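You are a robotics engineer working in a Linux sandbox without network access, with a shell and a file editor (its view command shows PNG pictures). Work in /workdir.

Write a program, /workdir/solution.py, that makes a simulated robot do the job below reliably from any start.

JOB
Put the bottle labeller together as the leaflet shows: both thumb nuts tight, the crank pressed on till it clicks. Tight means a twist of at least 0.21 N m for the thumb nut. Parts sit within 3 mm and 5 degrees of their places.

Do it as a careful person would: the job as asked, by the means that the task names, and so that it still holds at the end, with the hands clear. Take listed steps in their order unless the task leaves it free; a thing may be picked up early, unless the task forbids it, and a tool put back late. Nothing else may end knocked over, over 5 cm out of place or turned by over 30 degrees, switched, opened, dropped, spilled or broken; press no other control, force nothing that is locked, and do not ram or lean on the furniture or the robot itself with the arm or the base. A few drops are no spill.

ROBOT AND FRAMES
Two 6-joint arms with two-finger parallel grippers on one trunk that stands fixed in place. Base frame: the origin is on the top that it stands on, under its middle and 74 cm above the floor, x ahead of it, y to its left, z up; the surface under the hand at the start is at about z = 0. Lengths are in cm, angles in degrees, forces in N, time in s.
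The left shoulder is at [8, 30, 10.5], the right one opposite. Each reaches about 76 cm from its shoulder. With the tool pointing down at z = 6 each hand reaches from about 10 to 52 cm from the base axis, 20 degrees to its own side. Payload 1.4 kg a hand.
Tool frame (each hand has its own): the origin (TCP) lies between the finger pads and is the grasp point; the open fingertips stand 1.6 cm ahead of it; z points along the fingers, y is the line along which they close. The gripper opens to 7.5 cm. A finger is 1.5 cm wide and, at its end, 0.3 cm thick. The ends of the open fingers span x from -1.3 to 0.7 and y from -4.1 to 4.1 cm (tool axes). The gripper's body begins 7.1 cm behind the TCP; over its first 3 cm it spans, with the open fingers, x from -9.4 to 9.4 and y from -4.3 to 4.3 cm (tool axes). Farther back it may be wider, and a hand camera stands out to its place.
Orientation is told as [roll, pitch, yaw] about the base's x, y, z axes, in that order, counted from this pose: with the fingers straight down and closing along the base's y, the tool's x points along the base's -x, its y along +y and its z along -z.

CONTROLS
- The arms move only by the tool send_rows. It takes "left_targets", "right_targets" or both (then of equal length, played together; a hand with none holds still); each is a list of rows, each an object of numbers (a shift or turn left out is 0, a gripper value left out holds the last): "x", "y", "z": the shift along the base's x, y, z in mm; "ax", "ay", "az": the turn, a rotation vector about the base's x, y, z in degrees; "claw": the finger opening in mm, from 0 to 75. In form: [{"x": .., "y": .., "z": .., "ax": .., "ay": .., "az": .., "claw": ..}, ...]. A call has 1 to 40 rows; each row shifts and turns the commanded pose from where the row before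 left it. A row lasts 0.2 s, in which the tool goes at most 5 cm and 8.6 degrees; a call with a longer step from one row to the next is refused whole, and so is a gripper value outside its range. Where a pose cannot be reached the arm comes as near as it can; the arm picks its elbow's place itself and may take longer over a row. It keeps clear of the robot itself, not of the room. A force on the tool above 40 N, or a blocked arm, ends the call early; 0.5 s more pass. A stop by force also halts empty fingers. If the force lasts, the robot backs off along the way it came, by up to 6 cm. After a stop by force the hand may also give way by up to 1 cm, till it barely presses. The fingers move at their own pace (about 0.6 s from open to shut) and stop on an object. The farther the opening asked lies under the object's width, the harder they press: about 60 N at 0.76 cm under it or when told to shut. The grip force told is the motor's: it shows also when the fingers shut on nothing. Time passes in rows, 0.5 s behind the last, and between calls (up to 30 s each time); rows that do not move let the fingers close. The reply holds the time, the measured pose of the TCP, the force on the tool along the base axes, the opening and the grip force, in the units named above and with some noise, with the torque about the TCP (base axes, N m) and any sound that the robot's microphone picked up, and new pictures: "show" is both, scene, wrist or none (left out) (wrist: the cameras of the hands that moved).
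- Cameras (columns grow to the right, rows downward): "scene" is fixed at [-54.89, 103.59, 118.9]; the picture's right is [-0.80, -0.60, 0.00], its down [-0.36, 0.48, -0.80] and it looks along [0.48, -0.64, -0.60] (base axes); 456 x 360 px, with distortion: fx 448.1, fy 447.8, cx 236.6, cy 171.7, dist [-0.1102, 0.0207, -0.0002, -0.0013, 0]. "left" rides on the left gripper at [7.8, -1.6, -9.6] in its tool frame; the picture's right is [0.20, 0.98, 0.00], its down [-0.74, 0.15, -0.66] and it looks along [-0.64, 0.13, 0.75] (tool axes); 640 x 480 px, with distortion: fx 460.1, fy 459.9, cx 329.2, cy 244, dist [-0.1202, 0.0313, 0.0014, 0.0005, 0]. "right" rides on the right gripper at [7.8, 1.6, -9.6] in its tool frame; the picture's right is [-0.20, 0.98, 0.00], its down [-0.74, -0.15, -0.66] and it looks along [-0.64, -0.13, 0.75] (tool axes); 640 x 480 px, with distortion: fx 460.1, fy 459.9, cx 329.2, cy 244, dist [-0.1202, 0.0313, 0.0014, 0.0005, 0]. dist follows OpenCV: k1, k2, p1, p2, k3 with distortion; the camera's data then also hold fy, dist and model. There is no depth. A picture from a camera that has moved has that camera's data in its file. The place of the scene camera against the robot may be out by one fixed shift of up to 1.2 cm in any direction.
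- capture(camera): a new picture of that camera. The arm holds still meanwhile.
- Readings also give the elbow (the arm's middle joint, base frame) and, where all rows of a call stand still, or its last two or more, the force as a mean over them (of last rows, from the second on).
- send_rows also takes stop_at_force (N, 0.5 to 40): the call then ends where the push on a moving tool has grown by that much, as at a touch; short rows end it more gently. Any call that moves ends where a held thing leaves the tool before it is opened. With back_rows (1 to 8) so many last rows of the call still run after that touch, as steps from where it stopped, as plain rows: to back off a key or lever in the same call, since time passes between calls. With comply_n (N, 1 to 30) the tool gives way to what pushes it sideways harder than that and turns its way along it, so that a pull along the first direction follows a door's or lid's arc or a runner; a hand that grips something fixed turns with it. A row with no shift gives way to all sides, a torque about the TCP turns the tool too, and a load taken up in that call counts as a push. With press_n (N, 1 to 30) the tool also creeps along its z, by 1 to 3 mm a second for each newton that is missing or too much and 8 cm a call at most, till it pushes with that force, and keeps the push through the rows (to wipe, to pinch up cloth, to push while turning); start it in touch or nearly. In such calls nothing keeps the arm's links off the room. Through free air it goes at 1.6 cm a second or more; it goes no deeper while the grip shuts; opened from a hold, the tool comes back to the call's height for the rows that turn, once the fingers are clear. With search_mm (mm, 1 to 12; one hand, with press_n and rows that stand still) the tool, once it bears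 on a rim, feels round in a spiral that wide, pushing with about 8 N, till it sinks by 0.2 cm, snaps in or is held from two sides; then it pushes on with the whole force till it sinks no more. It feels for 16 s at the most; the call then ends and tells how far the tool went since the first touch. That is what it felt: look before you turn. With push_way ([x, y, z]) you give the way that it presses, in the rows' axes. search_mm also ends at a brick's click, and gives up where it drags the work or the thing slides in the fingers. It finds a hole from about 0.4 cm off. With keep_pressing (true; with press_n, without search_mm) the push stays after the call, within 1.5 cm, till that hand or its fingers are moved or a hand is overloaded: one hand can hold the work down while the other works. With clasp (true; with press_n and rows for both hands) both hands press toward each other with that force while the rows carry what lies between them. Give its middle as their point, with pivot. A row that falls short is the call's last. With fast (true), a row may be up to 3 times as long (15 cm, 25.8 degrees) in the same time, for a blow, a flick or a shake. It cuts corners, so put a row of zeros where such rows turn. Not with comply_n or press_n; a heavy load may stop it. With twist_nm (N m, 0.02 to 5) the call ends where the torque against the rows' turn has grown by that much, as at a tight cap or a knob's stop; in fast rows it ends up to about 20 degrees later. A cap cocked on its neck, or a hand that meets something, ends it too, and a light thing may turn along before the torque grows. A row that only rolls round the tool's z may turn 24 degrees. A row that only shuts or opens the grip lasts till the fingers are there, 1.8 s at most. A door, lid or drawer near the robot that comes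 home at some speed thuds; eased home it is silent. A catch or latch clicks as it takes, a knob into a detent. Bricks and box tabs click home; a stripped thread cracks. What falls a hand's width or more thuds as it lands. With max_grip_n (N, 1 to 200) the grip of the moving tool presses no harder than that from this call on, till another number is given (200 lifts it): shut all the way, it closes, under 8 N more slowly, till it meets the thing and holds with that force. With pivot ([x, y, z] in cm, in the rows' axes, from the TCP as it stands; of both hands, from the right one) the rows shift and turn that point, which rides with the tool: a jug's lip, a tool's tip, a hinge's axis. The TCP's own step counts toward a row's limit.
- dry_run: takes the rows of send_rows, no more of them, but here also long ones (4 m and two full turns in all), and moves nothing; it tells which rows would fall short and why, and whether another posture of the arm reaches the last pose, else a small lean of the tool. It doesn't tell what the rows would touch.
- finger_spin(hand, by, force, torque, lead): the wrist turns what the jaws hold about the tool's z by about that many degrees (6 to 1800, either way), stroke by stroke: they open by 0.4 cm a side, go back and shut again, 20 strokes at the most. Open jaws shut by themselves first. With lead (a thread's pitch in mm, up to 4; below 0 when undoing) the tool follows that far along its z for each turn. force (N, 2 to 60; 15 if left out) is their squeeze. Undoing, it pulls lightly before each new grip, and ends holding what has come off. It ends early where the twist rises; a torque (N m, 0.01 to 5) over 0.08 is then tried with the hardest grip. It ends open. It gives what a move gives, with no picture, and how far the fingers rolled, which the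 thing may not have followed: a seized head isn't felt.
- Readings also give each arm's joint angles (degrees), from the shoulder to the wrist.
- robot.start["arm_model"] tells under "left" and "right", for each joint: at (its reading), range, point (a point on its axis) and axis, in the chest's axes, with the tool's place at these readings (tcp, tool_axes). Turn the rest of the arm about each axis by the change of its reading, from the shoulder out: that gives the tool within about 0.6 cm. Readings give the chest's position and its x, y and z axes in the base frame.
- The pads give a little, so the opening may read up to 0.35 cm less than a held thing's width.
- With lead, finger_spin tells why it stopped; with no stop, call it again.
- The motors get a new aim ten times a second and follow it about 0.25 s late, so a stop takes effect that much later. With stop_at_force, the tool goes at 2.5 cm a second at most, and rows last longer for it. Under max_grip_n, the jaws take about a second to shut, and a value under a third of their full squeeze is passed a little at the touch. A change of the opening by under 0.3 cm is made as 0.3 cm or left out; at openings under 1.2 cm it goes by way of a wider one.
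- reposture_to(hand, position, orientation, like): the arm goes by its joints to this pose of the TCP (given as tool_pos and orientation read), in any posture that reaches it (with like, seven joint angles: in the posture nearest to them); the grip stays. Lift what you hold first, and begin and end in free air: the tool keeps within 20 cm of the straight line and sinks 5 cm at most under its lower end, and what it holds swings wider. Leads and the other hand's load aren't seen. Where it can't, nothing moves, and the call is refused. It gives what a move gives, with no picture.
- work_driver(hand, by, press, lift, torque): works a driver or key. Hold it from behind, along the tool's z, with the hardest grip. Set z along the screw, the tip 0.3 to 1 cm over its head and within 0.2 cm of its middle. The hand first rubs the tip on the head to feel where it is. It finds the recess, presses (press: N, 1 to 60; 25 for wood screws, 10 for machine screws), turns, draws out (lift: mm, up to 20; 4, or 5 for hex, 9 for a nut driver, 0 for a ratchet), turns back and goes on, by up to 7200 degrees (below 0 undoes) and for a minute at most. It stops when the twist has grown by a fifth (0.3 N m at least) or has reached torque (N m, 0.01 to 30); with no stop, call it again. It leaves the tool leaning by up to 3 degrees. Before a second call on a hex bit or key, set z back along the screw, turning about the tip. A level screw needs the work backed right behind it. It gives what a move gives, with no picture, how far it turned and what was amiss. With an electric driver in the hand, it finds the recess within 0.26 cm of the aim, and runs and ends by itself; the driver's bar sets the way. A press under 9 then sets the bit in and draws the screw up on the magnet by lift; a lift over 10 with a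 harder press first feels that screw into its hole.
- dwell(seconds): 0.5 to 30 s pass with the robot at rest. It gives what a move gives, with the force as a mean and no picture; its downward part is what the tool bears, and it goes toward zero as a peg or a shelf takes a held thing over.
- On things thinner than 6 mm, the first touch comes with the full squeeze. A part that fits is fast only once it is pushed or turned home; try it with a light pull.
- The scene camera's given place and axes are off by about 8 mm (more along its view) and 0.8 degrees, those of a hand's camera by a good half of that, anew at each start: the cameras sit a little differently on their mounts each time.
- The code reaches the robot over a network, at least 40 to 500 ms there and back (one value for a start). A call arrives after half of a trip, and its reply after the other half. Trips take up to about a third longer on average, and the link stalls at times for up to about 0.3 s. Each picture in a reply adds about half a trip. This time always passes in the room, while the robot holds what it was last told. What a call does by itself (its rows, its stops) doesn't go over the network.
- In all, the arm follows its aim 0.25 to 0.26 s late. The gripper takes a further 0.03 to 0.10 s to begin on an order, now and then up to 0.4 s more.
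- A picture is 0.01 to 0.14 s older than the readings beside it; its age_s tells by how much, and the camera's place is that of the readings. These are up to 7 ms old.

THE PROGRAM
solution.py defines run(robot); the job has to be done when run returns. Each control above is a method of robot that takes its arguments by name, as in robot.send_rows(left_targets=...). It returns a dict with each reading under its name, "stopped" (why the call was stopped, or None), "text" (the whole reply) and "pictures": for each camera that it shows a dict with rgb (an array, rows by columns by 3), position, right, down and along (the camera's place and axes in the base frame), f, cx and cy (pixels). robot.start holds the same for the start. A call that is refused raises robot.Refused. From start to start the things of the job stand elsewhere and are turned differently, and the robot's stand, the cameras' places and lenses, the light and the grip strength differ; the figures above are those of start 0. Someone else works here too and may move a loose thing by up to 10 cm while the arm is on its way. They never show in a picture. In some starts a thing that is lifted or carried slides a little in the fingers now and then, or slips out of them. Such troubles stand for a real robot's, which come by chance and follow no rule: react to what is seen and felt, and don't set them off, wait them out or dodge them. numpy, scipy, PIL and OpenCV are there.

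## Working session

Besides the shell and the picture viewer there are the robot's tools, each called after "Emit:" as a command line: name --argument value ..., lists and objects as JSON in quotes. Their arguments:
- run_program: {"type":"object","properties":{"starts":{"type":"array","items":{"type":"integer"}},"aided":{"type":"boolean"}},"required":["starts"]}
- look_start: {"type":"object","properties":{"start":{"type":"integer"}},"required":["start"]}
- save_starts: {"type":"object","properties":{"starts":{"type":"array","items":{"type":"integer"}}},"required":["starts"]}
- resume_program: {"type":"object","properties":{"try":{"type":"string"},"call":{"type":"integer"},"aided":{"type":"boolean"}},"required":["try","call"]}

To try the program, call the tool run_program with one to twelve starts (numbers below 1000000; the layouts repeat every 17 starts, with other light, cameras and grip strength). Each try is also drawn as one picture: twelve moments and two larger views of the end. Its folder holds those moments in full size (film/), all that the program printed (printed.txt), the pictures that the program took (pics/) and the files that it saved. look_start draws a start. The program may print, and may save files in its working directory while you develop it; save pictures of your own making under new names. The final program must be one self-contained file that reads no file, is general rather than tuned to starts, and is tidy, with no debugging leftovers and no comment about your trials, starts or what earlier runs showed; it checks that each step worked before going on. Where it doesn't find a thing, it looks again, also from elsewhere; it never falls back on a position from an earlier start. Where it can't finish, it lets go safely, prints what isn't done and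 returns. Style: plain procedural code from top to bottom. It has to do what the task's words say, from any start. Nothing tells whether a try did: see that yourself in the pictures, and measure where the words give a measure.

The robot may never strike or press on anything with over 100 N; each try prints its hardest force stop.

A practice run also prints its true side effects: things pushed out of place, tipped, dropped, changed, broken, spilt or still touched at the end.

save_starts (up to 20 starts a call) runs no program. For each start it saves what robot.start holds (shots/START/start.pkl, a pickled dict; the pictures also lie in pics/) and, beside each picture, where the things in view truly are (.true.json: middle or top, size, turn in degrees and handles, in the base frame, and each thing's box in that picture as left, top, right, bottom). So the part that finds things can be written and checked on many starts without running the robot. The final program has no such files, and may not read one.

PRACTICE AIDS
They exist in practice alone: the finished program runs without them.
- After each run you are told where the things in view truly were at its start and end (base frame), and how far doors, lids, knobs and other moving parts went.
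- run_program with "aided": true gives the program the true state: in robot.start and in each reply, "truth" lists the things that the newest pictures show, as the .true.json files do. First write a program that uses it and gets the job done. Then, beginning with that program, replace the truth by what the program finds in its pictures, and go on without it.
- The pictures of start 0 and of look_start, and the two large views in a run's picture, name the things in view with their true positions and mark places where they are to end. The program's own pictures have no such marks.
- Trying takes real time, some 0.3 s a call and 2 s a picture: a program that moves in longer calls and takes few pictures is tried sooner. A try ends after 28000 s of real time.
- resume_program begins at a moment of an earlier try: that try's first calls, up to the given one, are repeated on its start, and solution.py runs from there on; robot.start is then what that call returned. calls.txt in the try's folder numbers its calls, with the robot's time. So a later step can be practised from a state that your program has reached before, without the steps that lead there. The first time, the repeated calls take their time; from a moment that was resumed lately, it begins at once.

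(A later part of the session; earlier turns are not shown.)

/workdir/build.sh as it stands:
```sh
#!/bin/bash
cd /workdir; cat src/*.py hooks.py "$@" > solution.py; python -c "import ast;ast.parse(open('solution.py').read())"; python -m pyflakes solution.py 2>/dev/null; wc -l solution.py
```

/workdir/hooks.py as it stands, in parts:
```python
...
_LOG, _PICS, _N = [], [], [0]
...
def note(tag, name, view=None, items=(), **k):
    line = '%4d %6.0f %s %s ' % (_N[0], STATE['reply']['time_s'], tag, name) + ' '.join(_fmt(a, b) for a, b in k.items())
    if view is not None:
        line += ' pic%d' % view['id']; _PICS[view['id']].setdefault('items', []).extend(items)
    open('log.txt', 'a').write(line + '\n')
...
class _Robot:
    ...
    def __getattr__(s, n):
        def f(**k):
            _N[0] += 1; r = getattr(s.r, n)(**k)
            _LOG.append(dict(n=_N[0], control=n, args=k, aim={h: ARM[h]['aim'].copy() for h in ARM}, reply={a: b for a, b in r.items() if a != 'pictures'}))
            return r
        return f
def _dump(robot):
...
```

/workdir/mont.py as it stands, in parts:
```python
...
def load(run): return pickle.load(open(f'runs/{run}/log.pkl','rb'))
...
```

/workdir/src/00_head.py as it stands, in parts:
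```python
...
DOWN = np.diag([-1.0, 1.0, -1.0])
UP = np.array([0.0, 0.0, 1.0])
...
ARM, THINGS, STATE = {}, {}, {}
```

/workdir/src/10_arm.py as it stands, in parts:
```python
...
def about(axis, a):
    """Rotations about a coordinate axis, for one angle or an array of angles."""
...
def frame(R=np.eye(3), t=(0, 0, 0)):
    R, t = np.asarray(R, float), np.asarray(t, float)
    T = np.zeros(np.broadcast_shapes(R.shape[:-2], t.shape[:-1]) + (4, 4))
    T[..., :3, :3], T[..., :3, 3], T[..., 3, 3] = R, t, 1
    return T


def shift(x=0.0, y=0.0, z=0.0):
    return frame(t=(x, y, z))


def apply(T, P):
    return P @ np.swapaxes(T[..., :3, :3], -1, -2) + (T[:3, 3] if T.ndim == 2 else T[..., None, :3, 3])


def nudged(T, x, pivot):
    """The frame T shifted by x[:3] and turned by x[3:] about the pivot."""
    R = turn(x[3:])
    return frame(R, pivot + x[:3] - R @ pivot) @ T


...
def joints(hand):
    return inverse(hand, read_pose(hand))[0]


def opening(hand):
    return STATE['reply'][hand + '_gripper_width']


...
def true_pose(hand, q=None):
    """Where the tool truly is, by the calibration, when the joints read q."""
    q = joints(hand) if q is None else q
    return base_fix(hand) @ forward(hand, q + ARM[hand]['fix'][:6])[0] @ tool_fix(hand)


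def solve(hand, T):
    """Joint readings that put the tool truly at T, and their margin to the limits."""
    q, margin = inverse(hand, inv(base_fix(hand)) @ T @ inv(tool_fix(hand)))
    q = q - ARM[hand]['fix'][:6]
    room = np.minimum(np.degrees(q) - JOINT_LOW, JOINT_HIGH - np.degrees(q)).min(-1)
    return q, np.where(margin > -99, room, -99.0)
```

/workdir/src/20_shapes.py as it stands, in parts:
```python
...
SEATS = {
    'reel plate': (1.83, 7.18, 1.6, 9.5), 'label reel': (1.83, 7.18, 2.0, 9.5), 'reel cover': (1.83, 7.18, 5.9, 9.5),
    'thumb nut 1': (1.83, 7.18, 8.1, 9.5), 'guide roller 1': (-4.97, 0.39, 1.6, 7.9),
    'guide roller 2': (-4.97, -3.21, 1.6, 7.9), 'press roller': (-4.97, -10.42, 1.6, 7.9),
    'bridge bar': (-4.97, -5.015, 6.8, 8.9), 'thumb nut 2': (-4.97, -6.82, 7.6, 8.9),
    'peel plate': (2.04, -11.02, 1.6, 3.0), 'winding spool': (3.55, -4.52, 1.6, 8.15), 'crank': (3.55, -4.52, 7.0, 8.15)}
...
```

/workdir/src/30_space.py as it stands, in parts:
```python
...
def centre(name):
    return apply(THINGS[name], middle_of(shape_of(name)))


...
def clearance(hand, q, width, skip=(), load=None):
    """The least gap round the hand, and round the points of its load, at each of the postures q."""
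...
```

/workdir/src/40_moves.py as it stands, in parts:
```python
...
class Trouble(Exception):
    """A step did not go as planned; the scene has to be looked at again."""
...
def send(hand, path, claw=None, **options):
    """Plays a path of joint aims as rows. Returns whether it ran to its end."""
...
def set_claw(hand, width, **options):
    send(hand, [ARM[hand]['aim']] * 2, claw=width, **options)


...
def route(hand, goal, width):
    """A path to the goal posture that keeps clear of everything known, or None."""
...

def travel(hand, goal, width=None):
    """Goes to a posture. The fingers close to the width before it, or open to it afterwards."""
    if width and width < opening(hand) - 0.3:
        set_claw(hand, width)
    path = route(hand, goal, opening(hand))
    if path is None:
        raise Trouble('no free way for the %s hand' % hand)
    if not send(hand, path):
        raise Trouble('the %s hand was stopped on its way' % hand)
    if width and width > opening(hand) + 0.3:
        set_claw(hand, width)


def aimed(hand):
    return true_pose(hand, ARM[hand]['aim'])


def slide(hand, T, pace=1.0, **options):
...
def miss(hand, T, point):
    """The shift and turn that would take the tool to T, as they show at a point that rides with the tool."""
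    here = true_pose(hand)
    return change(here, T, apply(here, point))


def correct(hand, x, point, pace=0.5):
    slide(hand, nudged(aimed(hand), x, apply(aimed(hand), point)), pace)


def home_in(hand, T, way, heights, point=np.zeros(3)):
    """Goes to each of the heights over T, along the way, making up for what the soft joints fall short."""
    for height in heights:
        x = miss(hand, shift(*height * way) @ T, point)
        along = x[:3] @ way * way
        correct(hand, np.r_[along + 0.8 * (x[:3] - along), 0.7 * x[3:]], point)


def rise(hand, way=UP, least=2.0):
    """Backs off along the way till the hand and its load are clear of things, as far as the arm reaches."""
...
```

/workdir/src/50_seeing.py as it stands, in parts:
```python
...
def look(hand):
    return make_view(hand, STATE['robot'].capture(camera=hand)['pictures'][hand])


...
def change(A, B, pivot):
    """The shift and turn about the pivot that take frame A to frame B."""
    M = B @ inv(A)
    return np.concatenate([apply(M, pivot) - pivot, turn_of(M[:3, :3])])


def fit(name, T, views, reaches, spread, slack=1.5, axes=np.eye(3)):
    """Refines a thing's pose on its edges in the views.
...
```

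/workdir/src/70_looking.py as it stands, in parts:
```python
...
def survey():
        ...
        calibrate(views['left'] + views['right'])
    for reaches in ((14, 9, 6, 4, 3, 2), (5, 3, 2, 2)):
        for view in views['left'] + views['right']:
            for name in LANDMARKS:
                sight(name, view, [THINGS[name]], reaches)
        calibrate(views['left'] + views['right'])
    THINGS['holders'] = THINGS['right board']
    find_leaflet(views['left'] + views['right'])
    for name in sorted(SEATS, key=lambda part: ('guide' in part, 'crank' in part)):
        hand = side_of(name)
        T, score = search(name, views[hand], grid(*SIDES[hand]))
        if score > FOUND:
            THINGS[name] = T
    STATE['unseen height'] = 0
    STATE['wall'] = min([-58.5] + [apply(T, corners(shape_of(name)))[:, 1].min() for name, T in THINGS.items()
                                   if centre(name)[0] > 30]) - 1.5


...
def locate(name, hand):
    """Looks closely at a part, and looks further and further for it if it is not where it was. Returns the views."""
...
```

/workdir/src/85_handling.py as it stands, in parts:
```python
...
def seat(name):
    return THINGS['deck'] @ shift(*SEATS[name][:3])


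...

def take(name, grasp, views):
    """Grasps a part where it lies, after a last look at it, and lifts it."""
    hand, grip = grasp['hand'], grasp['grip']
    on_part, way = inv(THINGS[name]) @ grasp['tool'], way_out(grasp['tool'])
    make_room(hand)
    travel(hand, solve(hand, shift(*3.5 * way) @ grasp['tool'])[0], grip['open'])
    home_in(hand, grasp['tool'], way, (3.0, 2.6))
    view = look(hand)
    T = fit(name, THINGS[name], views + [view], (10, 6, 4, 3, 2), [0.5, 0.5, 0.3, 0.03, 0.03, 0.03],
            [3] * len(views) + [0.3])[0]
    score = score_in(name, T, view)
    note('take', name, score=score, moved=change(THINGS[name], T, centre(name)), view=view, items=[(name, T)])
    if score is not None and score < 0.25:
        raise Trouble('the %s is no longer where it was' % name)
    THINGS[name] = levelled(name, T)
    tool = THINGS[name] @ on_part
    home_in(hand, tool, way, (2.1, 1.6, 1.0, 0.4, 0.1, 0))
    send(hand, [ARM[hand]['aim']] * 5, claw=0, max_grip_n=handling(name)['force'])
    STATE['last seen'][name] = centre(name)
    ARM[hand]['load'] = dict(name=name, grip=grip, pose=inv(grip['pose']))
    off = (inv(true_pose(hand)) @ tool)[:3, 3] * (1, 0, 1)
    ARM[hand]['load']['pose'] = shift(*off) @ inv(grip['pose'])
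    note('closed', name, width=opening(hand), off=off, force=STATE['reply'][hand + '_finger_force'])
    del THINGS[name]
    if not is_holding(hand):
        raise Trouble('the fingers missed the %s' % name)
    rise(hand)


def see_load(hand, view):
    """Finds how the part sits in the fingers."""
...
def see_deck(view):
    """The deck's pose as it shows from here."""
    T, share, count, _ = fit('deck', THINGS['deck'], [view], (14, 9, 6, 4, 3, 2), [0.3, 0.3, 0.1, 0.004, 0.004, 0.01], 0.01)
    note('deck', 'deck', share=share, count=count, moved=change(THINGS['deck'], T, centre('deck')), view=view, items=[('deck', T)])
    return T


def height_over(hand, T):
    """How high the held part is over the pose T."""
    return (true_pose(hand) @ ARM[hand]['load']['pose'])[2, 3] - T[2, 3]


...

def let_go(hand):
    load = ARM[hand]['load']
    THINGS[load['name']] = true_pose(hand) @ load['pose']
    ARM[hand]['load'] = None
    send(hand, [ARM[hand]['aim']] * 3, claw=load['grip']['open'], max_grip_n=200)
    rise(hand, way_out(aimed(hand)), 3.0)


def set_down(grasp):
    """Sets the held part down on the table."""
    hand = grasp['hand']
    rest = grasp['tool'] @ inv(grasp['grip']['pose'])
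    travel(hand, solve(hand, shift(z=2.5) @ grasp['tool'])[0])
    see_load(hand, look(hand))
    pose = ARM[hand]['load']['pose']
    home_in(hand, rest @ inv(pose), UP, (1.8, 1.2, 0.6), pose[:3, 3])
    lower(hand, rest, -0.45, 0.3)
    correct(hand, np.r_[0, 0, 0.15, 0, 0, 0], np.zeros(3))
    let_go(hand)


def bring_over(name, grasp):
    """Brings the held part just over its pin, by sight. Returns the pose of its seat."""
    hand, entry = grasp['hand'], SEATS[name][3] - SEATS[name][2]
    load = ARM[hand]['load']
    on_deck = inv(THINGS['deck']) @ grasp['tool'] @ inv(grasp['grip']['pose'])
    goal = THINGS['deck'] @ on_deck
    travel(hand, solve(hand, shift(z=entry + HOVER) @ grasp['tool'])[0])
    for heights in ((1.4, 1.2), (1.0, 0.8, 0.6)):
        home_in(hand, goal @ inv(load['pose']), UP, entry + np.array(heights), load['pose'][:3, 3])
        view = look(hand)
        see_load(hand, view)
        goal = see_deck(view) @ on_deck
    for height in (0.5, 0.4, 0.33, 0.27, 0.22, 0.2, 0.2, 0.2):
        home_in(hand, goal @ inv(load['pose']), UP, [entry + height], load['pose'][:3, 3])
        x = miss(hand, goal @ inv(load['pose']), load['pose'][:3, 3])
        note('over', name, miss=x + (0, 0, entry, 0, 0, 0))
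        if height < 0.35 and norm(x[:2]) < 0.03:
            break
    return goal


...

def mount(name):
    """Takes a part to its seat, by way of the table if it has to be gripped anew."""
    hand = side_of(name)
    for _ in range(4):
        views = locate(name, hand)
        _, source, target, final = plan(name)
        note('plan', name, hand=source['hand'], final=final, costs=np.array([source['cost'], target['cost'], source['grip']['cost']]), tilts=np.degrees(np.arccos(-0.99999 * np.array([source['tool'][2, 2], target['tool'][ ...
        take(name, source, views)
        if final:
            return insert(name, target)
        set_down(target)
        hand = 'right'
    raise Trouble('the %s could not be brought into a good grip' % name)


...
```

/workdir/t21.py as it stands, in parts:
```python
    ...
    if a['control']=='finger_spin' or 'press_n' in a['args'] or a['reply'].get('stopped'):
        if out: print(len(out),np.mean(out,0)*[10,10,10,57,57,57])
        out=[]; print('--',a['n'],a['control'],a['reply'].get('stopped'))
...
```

```bash
cd /workdir && sed -i 's/np.mean(out,0)/np.median(out,0)/g' t21.py && sed -n '1,14p' t21.py > t21b.py && python t21b.py 009_start14 0; python - <<'E'
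import pickle
D=pickle.load(open('/workdir/runs/009_start14/dev.pkl','rb'))
for a in D['log']:
    if a['n'] in (283,415,561): print(a['n'],{k:v for k,v in a['reply'].items() if not k.startswith(('left','chest','text'))})
    if a['n'] in (727,785,520): print(a['n'],a['reply']['text'][-400:])
E
```

```text
18 [ 0.7   1.21  0.34 -0.21 -0.05  0.07]
-- 283 send_rows None
6 [-5.56  3.71 15.82  0.38  0.44  0.3 ]
-- 407 finger_spin None
-- 409 finger_spin None
-- 411 finger_spin None
-- 413 finger_spin None
-- 415 finger_spin the twist at the wrist rose to the torque asked for
32 [ 3.67 -4.35  2.22  0.14 -0.02  0.01]
-- 561 send_rows None
56 [ 6.59 17.16 14.72  1.05  0.1   0.01]
283 {'stopped': None, 'time_s': 507.2, 'right_tool_pos': [36.22, -7.47, 8.91], 'right_orientation': [3.4, -25.8, 29.1], 'right_force': [-4.3, -1.7, 7.2], 'right_mean force': [-3.44, -1.08, 8.77], 'right_moment': [-0.24, -0.01, 0.07], 'right_gripper_width': 2.48, 'right_finger_force': 34.3, 'right_joint angles': [35.8, 9.2, 0.0, 104.1, 40.8, 89.5, 6.0], 'right_elbow': [11.01, -26.42, 36.61], "right joints allow a turn about the tool's z of": [110.0, -130.0], 'the right tool went since the first touch': [0.04, 0.01, -0.12]}
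415 {'stopped': 'the twist at the wrist rose to the torque asked for', 'time_s': 1102.9, 'right_tool_pos': [36.94, -7.3, 8.75], 'right_orientation': [-0.2, -4.7, 33.4], 'right_force': [1.1, 0.4, 1.2], 'right_mean force': [0.81, 0.1, 0.57], 'right_moment': [-0.01, -0.04, 0.03], 'right_gripper_width': 7.5, 'right_finger_force': 0.0, 'right_joint angles': [36.1, 31.0, 0.0, 72.9, 71.5, 90.4, 2.7], 'right_elbow': [18.6, -20.8, 33.11], 'fingers rolled': 234.0, 'strokes': 5}
520 ion: [-16.1, 44.3, 152.3]
right_force: [0.4, 0.6, -0.3]
right_moment: [-0.01, 0.04, 0.02]
right_gripper_width: 7.46
right_finger_force: 0.1
right_joint angles: [-113.5, 9.4, 0.0, 103.0, 86.0, 46.4, 80.2]
right_elbow: [3.5, -35.8, 36.6]
left joints allow a turn about the tool's z of: [130.0, -130.0]
chest position: [0.01, -0.01, 10.51]
chest axes: [[1.0, 0.0, 0.0], [0.0, 1.0, 0.0], [0.0, 0.0, 1.0]]
561 {'stopped': None, 'time_s': 1373.9, 'right_tool_pos': [29.41, -18.86, 6.01], 'right_orientation': [3.4, 37.2, -88.6], 'right_force': [4.8, 10.5, 1.0], 'right_mean force': [0.38, 2.01, 4.75], 'right_moment': [-0.25, 0.23, -0.04], 'right_gripper_width': 2.1, 'right_finger_force': 46.8, 'right_joint angles': [-6.1, -1.4, 0.0, 136.0, 46.8, 52.7, 83.3], 'right_elbow': [7.42, -30.12, 36.9], "right joints allow a turn about the tool's z of": [30.0, -220.0], 'the right tool went since the first touch': [-0.08, -0.07, -0.01]}
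727 angles: [28.0, -22.8, 0.0, 121.9, 72.7, 66.3, -117.1]
right_elbow: [-1.31, -33.91, 34.8]
right hand out of reach, approached as far as the arm can: row 9 (row 9: joint 6 at its end (1 is at the shoulder); short by 0.7 cm and 1.0 degrees)
right joints allow a turn about the tool's z of: [250.0, 0.0]
chest position: [0.01, -0.01, 10.51]
chest axes: [[1.0, 0.0, 0.0], [0.0, 1.0, 0.0], [0.0, 0.0, 1.0]]
785 nt angles: [-25.7, 44.5, 0.0, 39.3, 86.1, 115.2, 57.1]
right_elbow: [24.51, -38.9, 29.31]
right hand out of reach, approached as far as the arm can: row 9 (row 9: joint 4 at its end (1 is at the shoulder); short by 0.5 cm and 0.0 degrees)
right joints allow a turn about the tool's z of: [60.0, 0.0]
chest position: [0.01, -0.01, 10.51]
chest axes: [[1.0, 0.0, 0.0], [0.0, 1.0, 0.0], [0.0, 0.0, 1.0]]
```

```bash
cd /workdir && python - <<'E'
s=open('src/40_moves.py').read()
a=s.index("def travel"); b=s.index("def aimed")
s=s[:a]+'''def travel(hand, goal, width=None):
    """Goes to a posture. The fingers close to the width before it, or open to it afterwards."""
    if width and width < opening(hand) - 0.3:
        set_claw(hand, width)
    if norm(true_pose(hand)[:3, 3] - aimed(hand)[:3, 3]) > 1.5:
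        note('resync', hand, off=miss(hand, aimed(hand), np.zeros(3)))
        ARM[hand]['aim'] = joints(hand)
    path = route(hand, goal, opening(hand))
    if path is None:
        raise Trouble('no free way for the %s hand' % hand)
    if not send(hand, path):
        raise Trouble('the %s hand was stopped on its way' % hand)
    if width and width > opening(hand) + 0.3:
        set_claw(hand, width)


'''+s[b:]
s=s.replace('''def home_in(''','''def push(hand, depth):
    correct(hand, np.r_[0, 0, -depth, 0, 0, 0], np.zeros(3), 0.3)


def home_in(''')
s=s.replace("""        along = x[:3] @ way * way
        correct(hand, np.r_[along + 0.8 * (x[:3] - along), 0.7 * x[3:]], point)
""","""        along = x[:3] @ way * way
        correct(hand, np.r_[along + 0.8 * (x[:3] - along), 0.6 * x[3:]], point)
""")
open('src/40_moves.py','w').write(s)

s=open('src/70_looking.py').read()
s=s.replace("""    for name in sorted(SEATS, key=lambda part: ('guide' in part, 'crank' in part)):""","""    STATE['unseen height'] = 0
    for name in sorted(SEATS, key=lambda part: ('guide' in part, 'crank' in part)):""")
s=s.replace("""            THINGS[name] = T
    STATE['unseen height'] = 0
""","""            THINGS[name] = T
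        note('found', name, score=score, at=centre(name) if name in THINGS else None)
""")
open('src/70_looking.py','w').write(s)

s=open('src/85_handling.py').read()
a=s.index("    T = fit(name, THINGS[name], views + [view]"); b=s.index("    score = score_in")
s=s[:a]+"""    T = fit(name, THINGS[name], [view], (20, 14, 9, 6, 4, 3, 2), [0.5, 0.5, 0.04, 0.01, 0.01, 0.01], 0.01, view['T'][:3, :3])[0]
"""+s[b:]
s=s.replace("def take(name, grasp, views):","def take(name, grasp):").replace("take(name, source, views)","take(name, source)").replace("views = locate(name, hand)","locate(name, hand)")
a=s.index("def height_over"); b=s.index("def let_go")
s=s[:a]+'''def height_over(hand, T, tool=None):
    """How high the held part is over the pose T."""
    return ((true_pose(hand) if tool is None else tool) @ ARM[hand]['load']['pose'])[2, 3] - T[2, 3]


def sag(hand):
    """How far the aim lies under the tool; this is what makes the tool press."""
    return true_pose(hand)[2, 3] - aimed(hand)[2, 3]


def lower(hand, T, free, step=0.6):
    """Lowers the held part till it bears on something. Returns its height over the pose T."""
    while sag(hand) < free + 0.55 and height_over(hand, T) > -1.0:
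        push(hand, step if sag(hand) < free + 0.25 else 0.3)
        note('lower', '', height=height_over(hand, T), sag=sag(hand) - free, miss=miss(hand, T @ inv(ARM[hand]['load']['pose']), ARM[hand]['load']['pose'][:3, 3]), force=np.array(STATE['reply'][hand + '_force']))
    return height_over(hand, T)


def wiggle(hand, free, twist):
    """Rubs the held part round in growing circles on what it bears on. Returns whether it sank."""
    push(hand, free + 0.4 - sag(hand))
    start, before = aimed(hand), true_pose(hand)
    point = apply(start, ARM[hand]['load']['pose'][:3, 3])
    for radius in (0.2, 0.32, 0.45, 0.6):
        a = np.linspace(0, 2 * np.pi, 11)
        moves = radius * np.c_[np.cos(a), np.sin(a), 0 * a, 0 * a, 0 * a, twist * np.sin(2 * a) / 0.6]
        if not send(hand, solve(hand, np.array([nudged(start, x, point) for x in moves] + [start]))[0]):
            raise Trouble('the %s hand was stopped' % hand)
        went = change(before, true_pose(hand), point)
        note('wiggle', '', radius=radius, went=went, sag=sag(hand) - free)
        if went[2] < -0.2:
            correct(hand, went * (1, 1, 0, 0, 0, 1), ARM[hand]['load']['pose'][:3, 3])
            return True
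    return False


'''+s[b:]
s=s.replace("""    lower(hand, rest, -0.45, 0.3)
    correct(hand, np.r_[0, 0, 0.15, 0, 0, 0], np.zeros(3))
""","""    free = sag(hand)
    lower(hand, rest, free, 0.4)
    push(hand, free + 0.1 - sag(hand))
""")
a=s.index("    for heights in ((1.4, 1.2)"); b=s.index("def mount(")
s=s[:a]+'''    for heights in ((1.4, 1.2), (1.0, 0.8)):
        home_in(hand, goal @ inv(load['pose']), UP, entry + np.array(heights), load['pose'][:3, 3])
        view = look(hand)
        see_load(hand, view)
        goal = see_deck(view) @ on_deck
    for height in (0.65, 0.5, 0.35, 0.25, 0.2, 0.15):
        x = miss(hand, goal @ inv(load['pose']), load['pose'][:3, 3]) + (0, 0, entry, 0, 0, 0)
        note('over', name, miss=x)
        if height < 0.3 and norm(x[:2]) < 0.05 or x[2] > -0.1:
            break
        correct(hand, np.r_[0.8 * x[:2], np.clip(x[2] + height, -0.3, -0.05), 0.5 * x[3:]], load['pose'][:3, 3])
    return goal


def twist(hand):
    return STATE['reply'][hand + '_moment'][2]


def screw(name, hand, goal):
    """Runs the held nut down its thread, stroke by stroke, and tightens it."""
    grip, turns = ARM[hand]['load']['grip'], np.radians(np.arange(-360, 361, 8))
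    height = height_over(hand, goal)
    tool = frame(goal[:3, :3] @ about(2, -turns), goal[:3, 3]) @ grip['pose']
    q, margin = solve(hand, shift(z=height) @ tool)
    at = first = last = len(turns) // 2
    while margin[first - 1] > 3 and abs(q[first - 1, 5] - q[first, 5]) < 1:
        first -= 1
    while margin[last + 1] > 3 and abs(q[last + 1, 5] - q[last, 5]) < 1:
        last += 1
    note('range', name, first=np.degrees(turns[first]), last=np.degrees(turns[last]), height=height)
    for stroke in range(16):
        sink = (turns[at:last + 1] - turns[at]) * 0.125 / (2 * np.pi)
        ran = send(hand, solve(hand, frame(t=np.outer(height - 0.2 - sink, UP)) @ tool[at:last + 1])[0], twist_nm=0.12, max_grip_n=12)
        height = max(height - sink[-1], 0)
        note('stroke', name, ran=ran, stopped=STATE['reply']['stopped'], height=height, true=height_over(hand, goal), twist=twist(hand), width=opening(hand), lag=np.degrees(ARM[hand]['aim'] - joints(hand)))
        if not ran:
            break
        send(hand, [ARM[hand]['aim']] * 3, claw=grip['width'] + 1.2)
        send(hand, solve(hand, shift(z=height) @ tool[first:last][::-1])[0])
        home_in(hand, tool[first], UP, (height, height))
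        view = look(hand)
        T = fit(name, shift(z=height) @ goal, [view], (14, 9, 6, 4, 3, 2), [0.02, 0.02, 1, 0.01, 0.01, 0.01], 2)[0]
        note('nut', name, z=T[2, 3] - goal[2, 3], view=view, items=[(name, T)])
        send(hand, [ARM[hand]['aim']] * 5, claw=0, max_grip_n=12)
        at = first
    send(hand, [ARM[hand]['aim']] * 5, claw=0, max_grip_n=40)
    for _ in range(14):
        before = true_pose(hand)
        correct(hand, np.r_[0, 0, 0, 0, 0, -np.radians(1.5)], np.zeros(3))
        note('tighten', name, twist=twist(hand), turned=np.degrees(change(before, true_pose(hand), np.zeros(3))[5]), lag=np.degrees(ARM[hand]['aim'] - joints(hand)))
        if abs(twist(hand)) > 0.4:
            break


def press_crank(hand):
    name = 'crank'
    locate(name, hand)
    note('crank', name, off=change(seat(name), THINGS[name], seat(name)[:3, 3]))
    tools = seat(name) @ frame(about(2, np.radians(np.arange(0, 360, 15))) @ DOWN, (0, 0, 1.9)) @ shift(-0.2, 0, -1.6)
    q, margin = solve(hand, shift(z=1.6) @ tools)
    tool = tools[np.argmax(np.minimum(margin, 15) / 15 + np.minimum(clearance(hand, q, 0.3), 1) + np.minimum(solve(hand, shift(z=3) @ tools)[1], 15) / 15)]
    travel(hand, solve(hand, shift(z=3) @ tool)[0], 0.01)
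    home_in(hand, tool, UP, (2.5, 2.0))
    view = look(hand)
    tool = see_deck(view) @ inv(THINGS['deck']) @ tool
    home_in(hand, tool, UP, (1.7, 1.4, 1.2))
    free = sag(hand)
    while sag(hand) < free + 3.5 and abs(STATE['reply'][hand + '_force'][2]) < 33:
        push(hand, 0.4)
        note('press', name, miss=miss(hand, tool, np.array([0, 0, 1.6])), sag=sag(hand) - free, force=np.array(STATE['reply'][hand + '_force']))
        if 'click' in STATE['reply']['text']:
            break
    push(hand, free - sag(hand))
    rise(hand)
    locate(name, hand)
    note('crank', name, off=change(seat(name), THINGS[name], seat(name)[:3, 3]))


def insert(name, grasp):
    hand, entry = grasp['hand'], SEATS[name][3] - SEATS[name][2]
    goal = bring_over(name, grasp)
    free, enough = sag(hand), 0.8 if 'nut' in name or name == 'crank' else 0.25
    for _ in range(4):
        if lower(hand, goal, free, 0.4 if entry < 3 else 0.6) < enough:
            break
        note('look', name, view=look(hand), items=[])
        if not wiggle(hand, free, {'winding spool': 0.2, 'bridge bar': 0.05, 'peel plate': 0.08}.get(name, 0)):
            raise Trouble('the %s did not go onto its place' % name)
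    push(hand, free + 0.15 - sag(hand))
    if 'nut' in name:
        screw(name, hand, goal)
    let_go(hand)
    if name != 'crank':
        THINGS[name] = seat(name)
    note('look', name, view=look(hand), items=[(name, seat(name))])
    if name == 'crank':
        press_crank(hand)


'''+s[b:]
open('src/85_handling.py','w').write(s)
s=open('hooks.py').read()
s=s.replace("""            return r
""","""            extra = {a: b for a, b in r.items() if b is not None and not a.startswith(('left_', 'right_', 'chest', 'left joints', 'right joints')) and a not in ('time_s', 'text', 'pictures', 'truth')}
            if extra and n != 'capture': open('log.txt', 'a').write('%4d ! %s\\n' % (_N[0], extra))
            return r
""")
open('hooks.py','w').write(s)
E
./build.sh
```

```text
1556 solution.py
```

Emit:
run_program --starts '[14]'

```text
start 14: the program ran to its end; ended at 843 s after 491 calls; force stops 0; side effects: none; picture: runs/010_start14/film.png
truly, at the start (base frame, cm): reel plate middle [43.4, 20.3, 1.9], turned 79.0 degrees; label reel middle [24.7, 25.3, 3.1], turned 174.0 degrees; reel cover middle [36.5, 8.0, 1.9], turned -105.0 degrees; guide roller middle [26.9, -55.6, 3.3], turned -175.0 degrees; guide roller middle [33.8, -54.6, 3.3], turned 93.0 degrees; press roller middle [45.8, -49.6, 3.3], turned -24.0 degrees; bridge bar middle [25.6, -42.3, 2.0], turned -89.0 degrees; peel plate middle [42.3, -53.1, 3.6], turned -89.0 degrees; winding spool middle [44.4, -40.9, 3.5], turned -134.0 degrees; thumb nut middle [27.8, 11.0, 1.5], turned -129.0 degrees; thumb nut middle [48.5, 10.1, 0.7], turned 5.0 degrees; crank middle [34.0, -44.7, 1.8], turned 170.0 degrees; parts board middle [31.7, 16.5, 0.4], turned -105.0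 degrees; parts board middle [34.7, -44.2, 1.1], turned -89.0 degrees; leaflet middle [61.3, -7.2, 13.3], turned -90.0 degrees
truly, at the end (base frame, cm): reel plate middle [35.9, -7.6, 2.7], turned -105.0 degrees; label reel middle [35.9, -7.7, 4.3], turned 84.0 degrees; reel cover middle [35.9, -7.6, 7.0], turned -119.0 degrees; guide roller middle [26.9, -55.6, 3.3], turned -175.0 degrees; guide roller middle [33.8, -54.6, 3.3], turned 93.0 degrees; bridge bar middle [25.6, -42.3, 2.0], turned -89.0 degrees; thumb nut middle [35.9, -7.6, 9.4], turned 91.0 degrees; thumb nut middle [48.5, 10.1, 0.7], turned 5.0 degrees; crank middle [34.0, -44.7, 1.8], turned 170.0 degrees; labeller deck middle [34.2, -14.8, 4.8], turned -89.0 degrees; parts board middle [31.7, 16.5, 0.4], turned -105.0 degrees; parts board middle [34.7, -44.2, 1.1], turned -89.0 degrees; leaflet middle [61.3, -7.2, 13.3], turned -90.0 degrees
the reel plate did not go onto its place
the reel plate did not go onto its place
the thumb nut 1 did not go onto its place
the right hand cannot reach that far
in mount
    return insert(name, target)
  File "solution.py", line 1463, in insert
    screw(name, hand, goal)
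    ~~~~~^^^^^^^^^^^^^^^^^^
  File "solution.py", line 1421, in screw
    correct(hand, np.r_[0, 0, 0, 0, 0, -np.radians(1.5)], np.zeros(3))
    ~~~~~~~^^^^^^^^^^^^^^^^^^^^^^^^^^^^^^^^^^^^^^^^^^^^^^^^^^^^^^^^^^^
  File "solution.py", line 452, in correct
    slide(hand, nudged(aimed(hand), x, apply(aimed(hand), point)), pace)
    ~~~~~^^^^^^^^^^^^^^^^^^^^^^^^^^^^^^^^^^^^^^^^^^^^^^^^^^^^^^^^^^^^^^^
  File "solution.py", line 440, in slide
    raise Trouble('the %s hand cannot reach that far' % hand)
<run_path>.Trouble: the right hand cannot reach that far

During handling of the above exception, another exception occurred:

Traceback (most recent call last):
  File "solution.py", line 1554, in run
    try: _run(_Robot(robot))
         ~~~~^^^^^^^^^^^^^^^
  File "solution.py", line 1515, in run
    recover()
    ~~~~~~~^^
  File "solution.py", line 1498, in recover
    set_down(next(g for g in grasps if g['hand'] == hand and g['grip'] is load['grip']))
    ~~~~~~~~^^^^^^^^^^^^^^^^^^^^^^^^^^^^^^^^^^^^^^^^^^^^^^^^^^^^^^^^^^^^^^^^^^^^^^^^^^^^
  File "solution.py", line 1356, in set_down
    travel(hand, solve(hand, shift(z=2.5) @ grasp['tool'])[0])
    ~~~~~~^^^^^^^^^^^^^^^^^^^^^^^^^^^^^^^^^^^^^^^^^^^^^^^^^^^^
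  File "solution.py", line 424, in travel
    raise Trouble('the %s hand was stopped on its way' % hand)
<run_path>.Trouble: the right hand was stopped on its way

real 436 s, 491 calls, 87 pics
```

```bash
cd /workdir && ls && wc -l src/*.py
```

```text
ba.pkl
build.sh
dev.py
explore2.py
explore_head.py
fake.py
hooks.py
kin.py
layouts.py
lg.sh
mont.py
pics
plan_views.py
runs
sba.py
sh.py
shots
show_truth.py
solution.py
src
start0
t1.py
t10.py
t11.py
t12.py
t13.py
t14.py
t15.py
t16.py
t17.py
t18.py
t19.py
t2.py
t20.py
t21.py
t21b.py
t22.py
t3.py
t4.py
t5.py
t6.py
t7.py
t8.py
t9.py
views.txt
vis0.py
vis1.py
   19 src/00_head.py
  145 src/10_arm.py
   68 src/20_shapes.py
   99 src/30_space.py
  153 src/40_moves.py
  233 src/50_seeing.py
  249 src/60_finding.py
  139 src/70_looking.py
  136 src/80_planning.py
  276 src/85_handling.py
 1517 total
```

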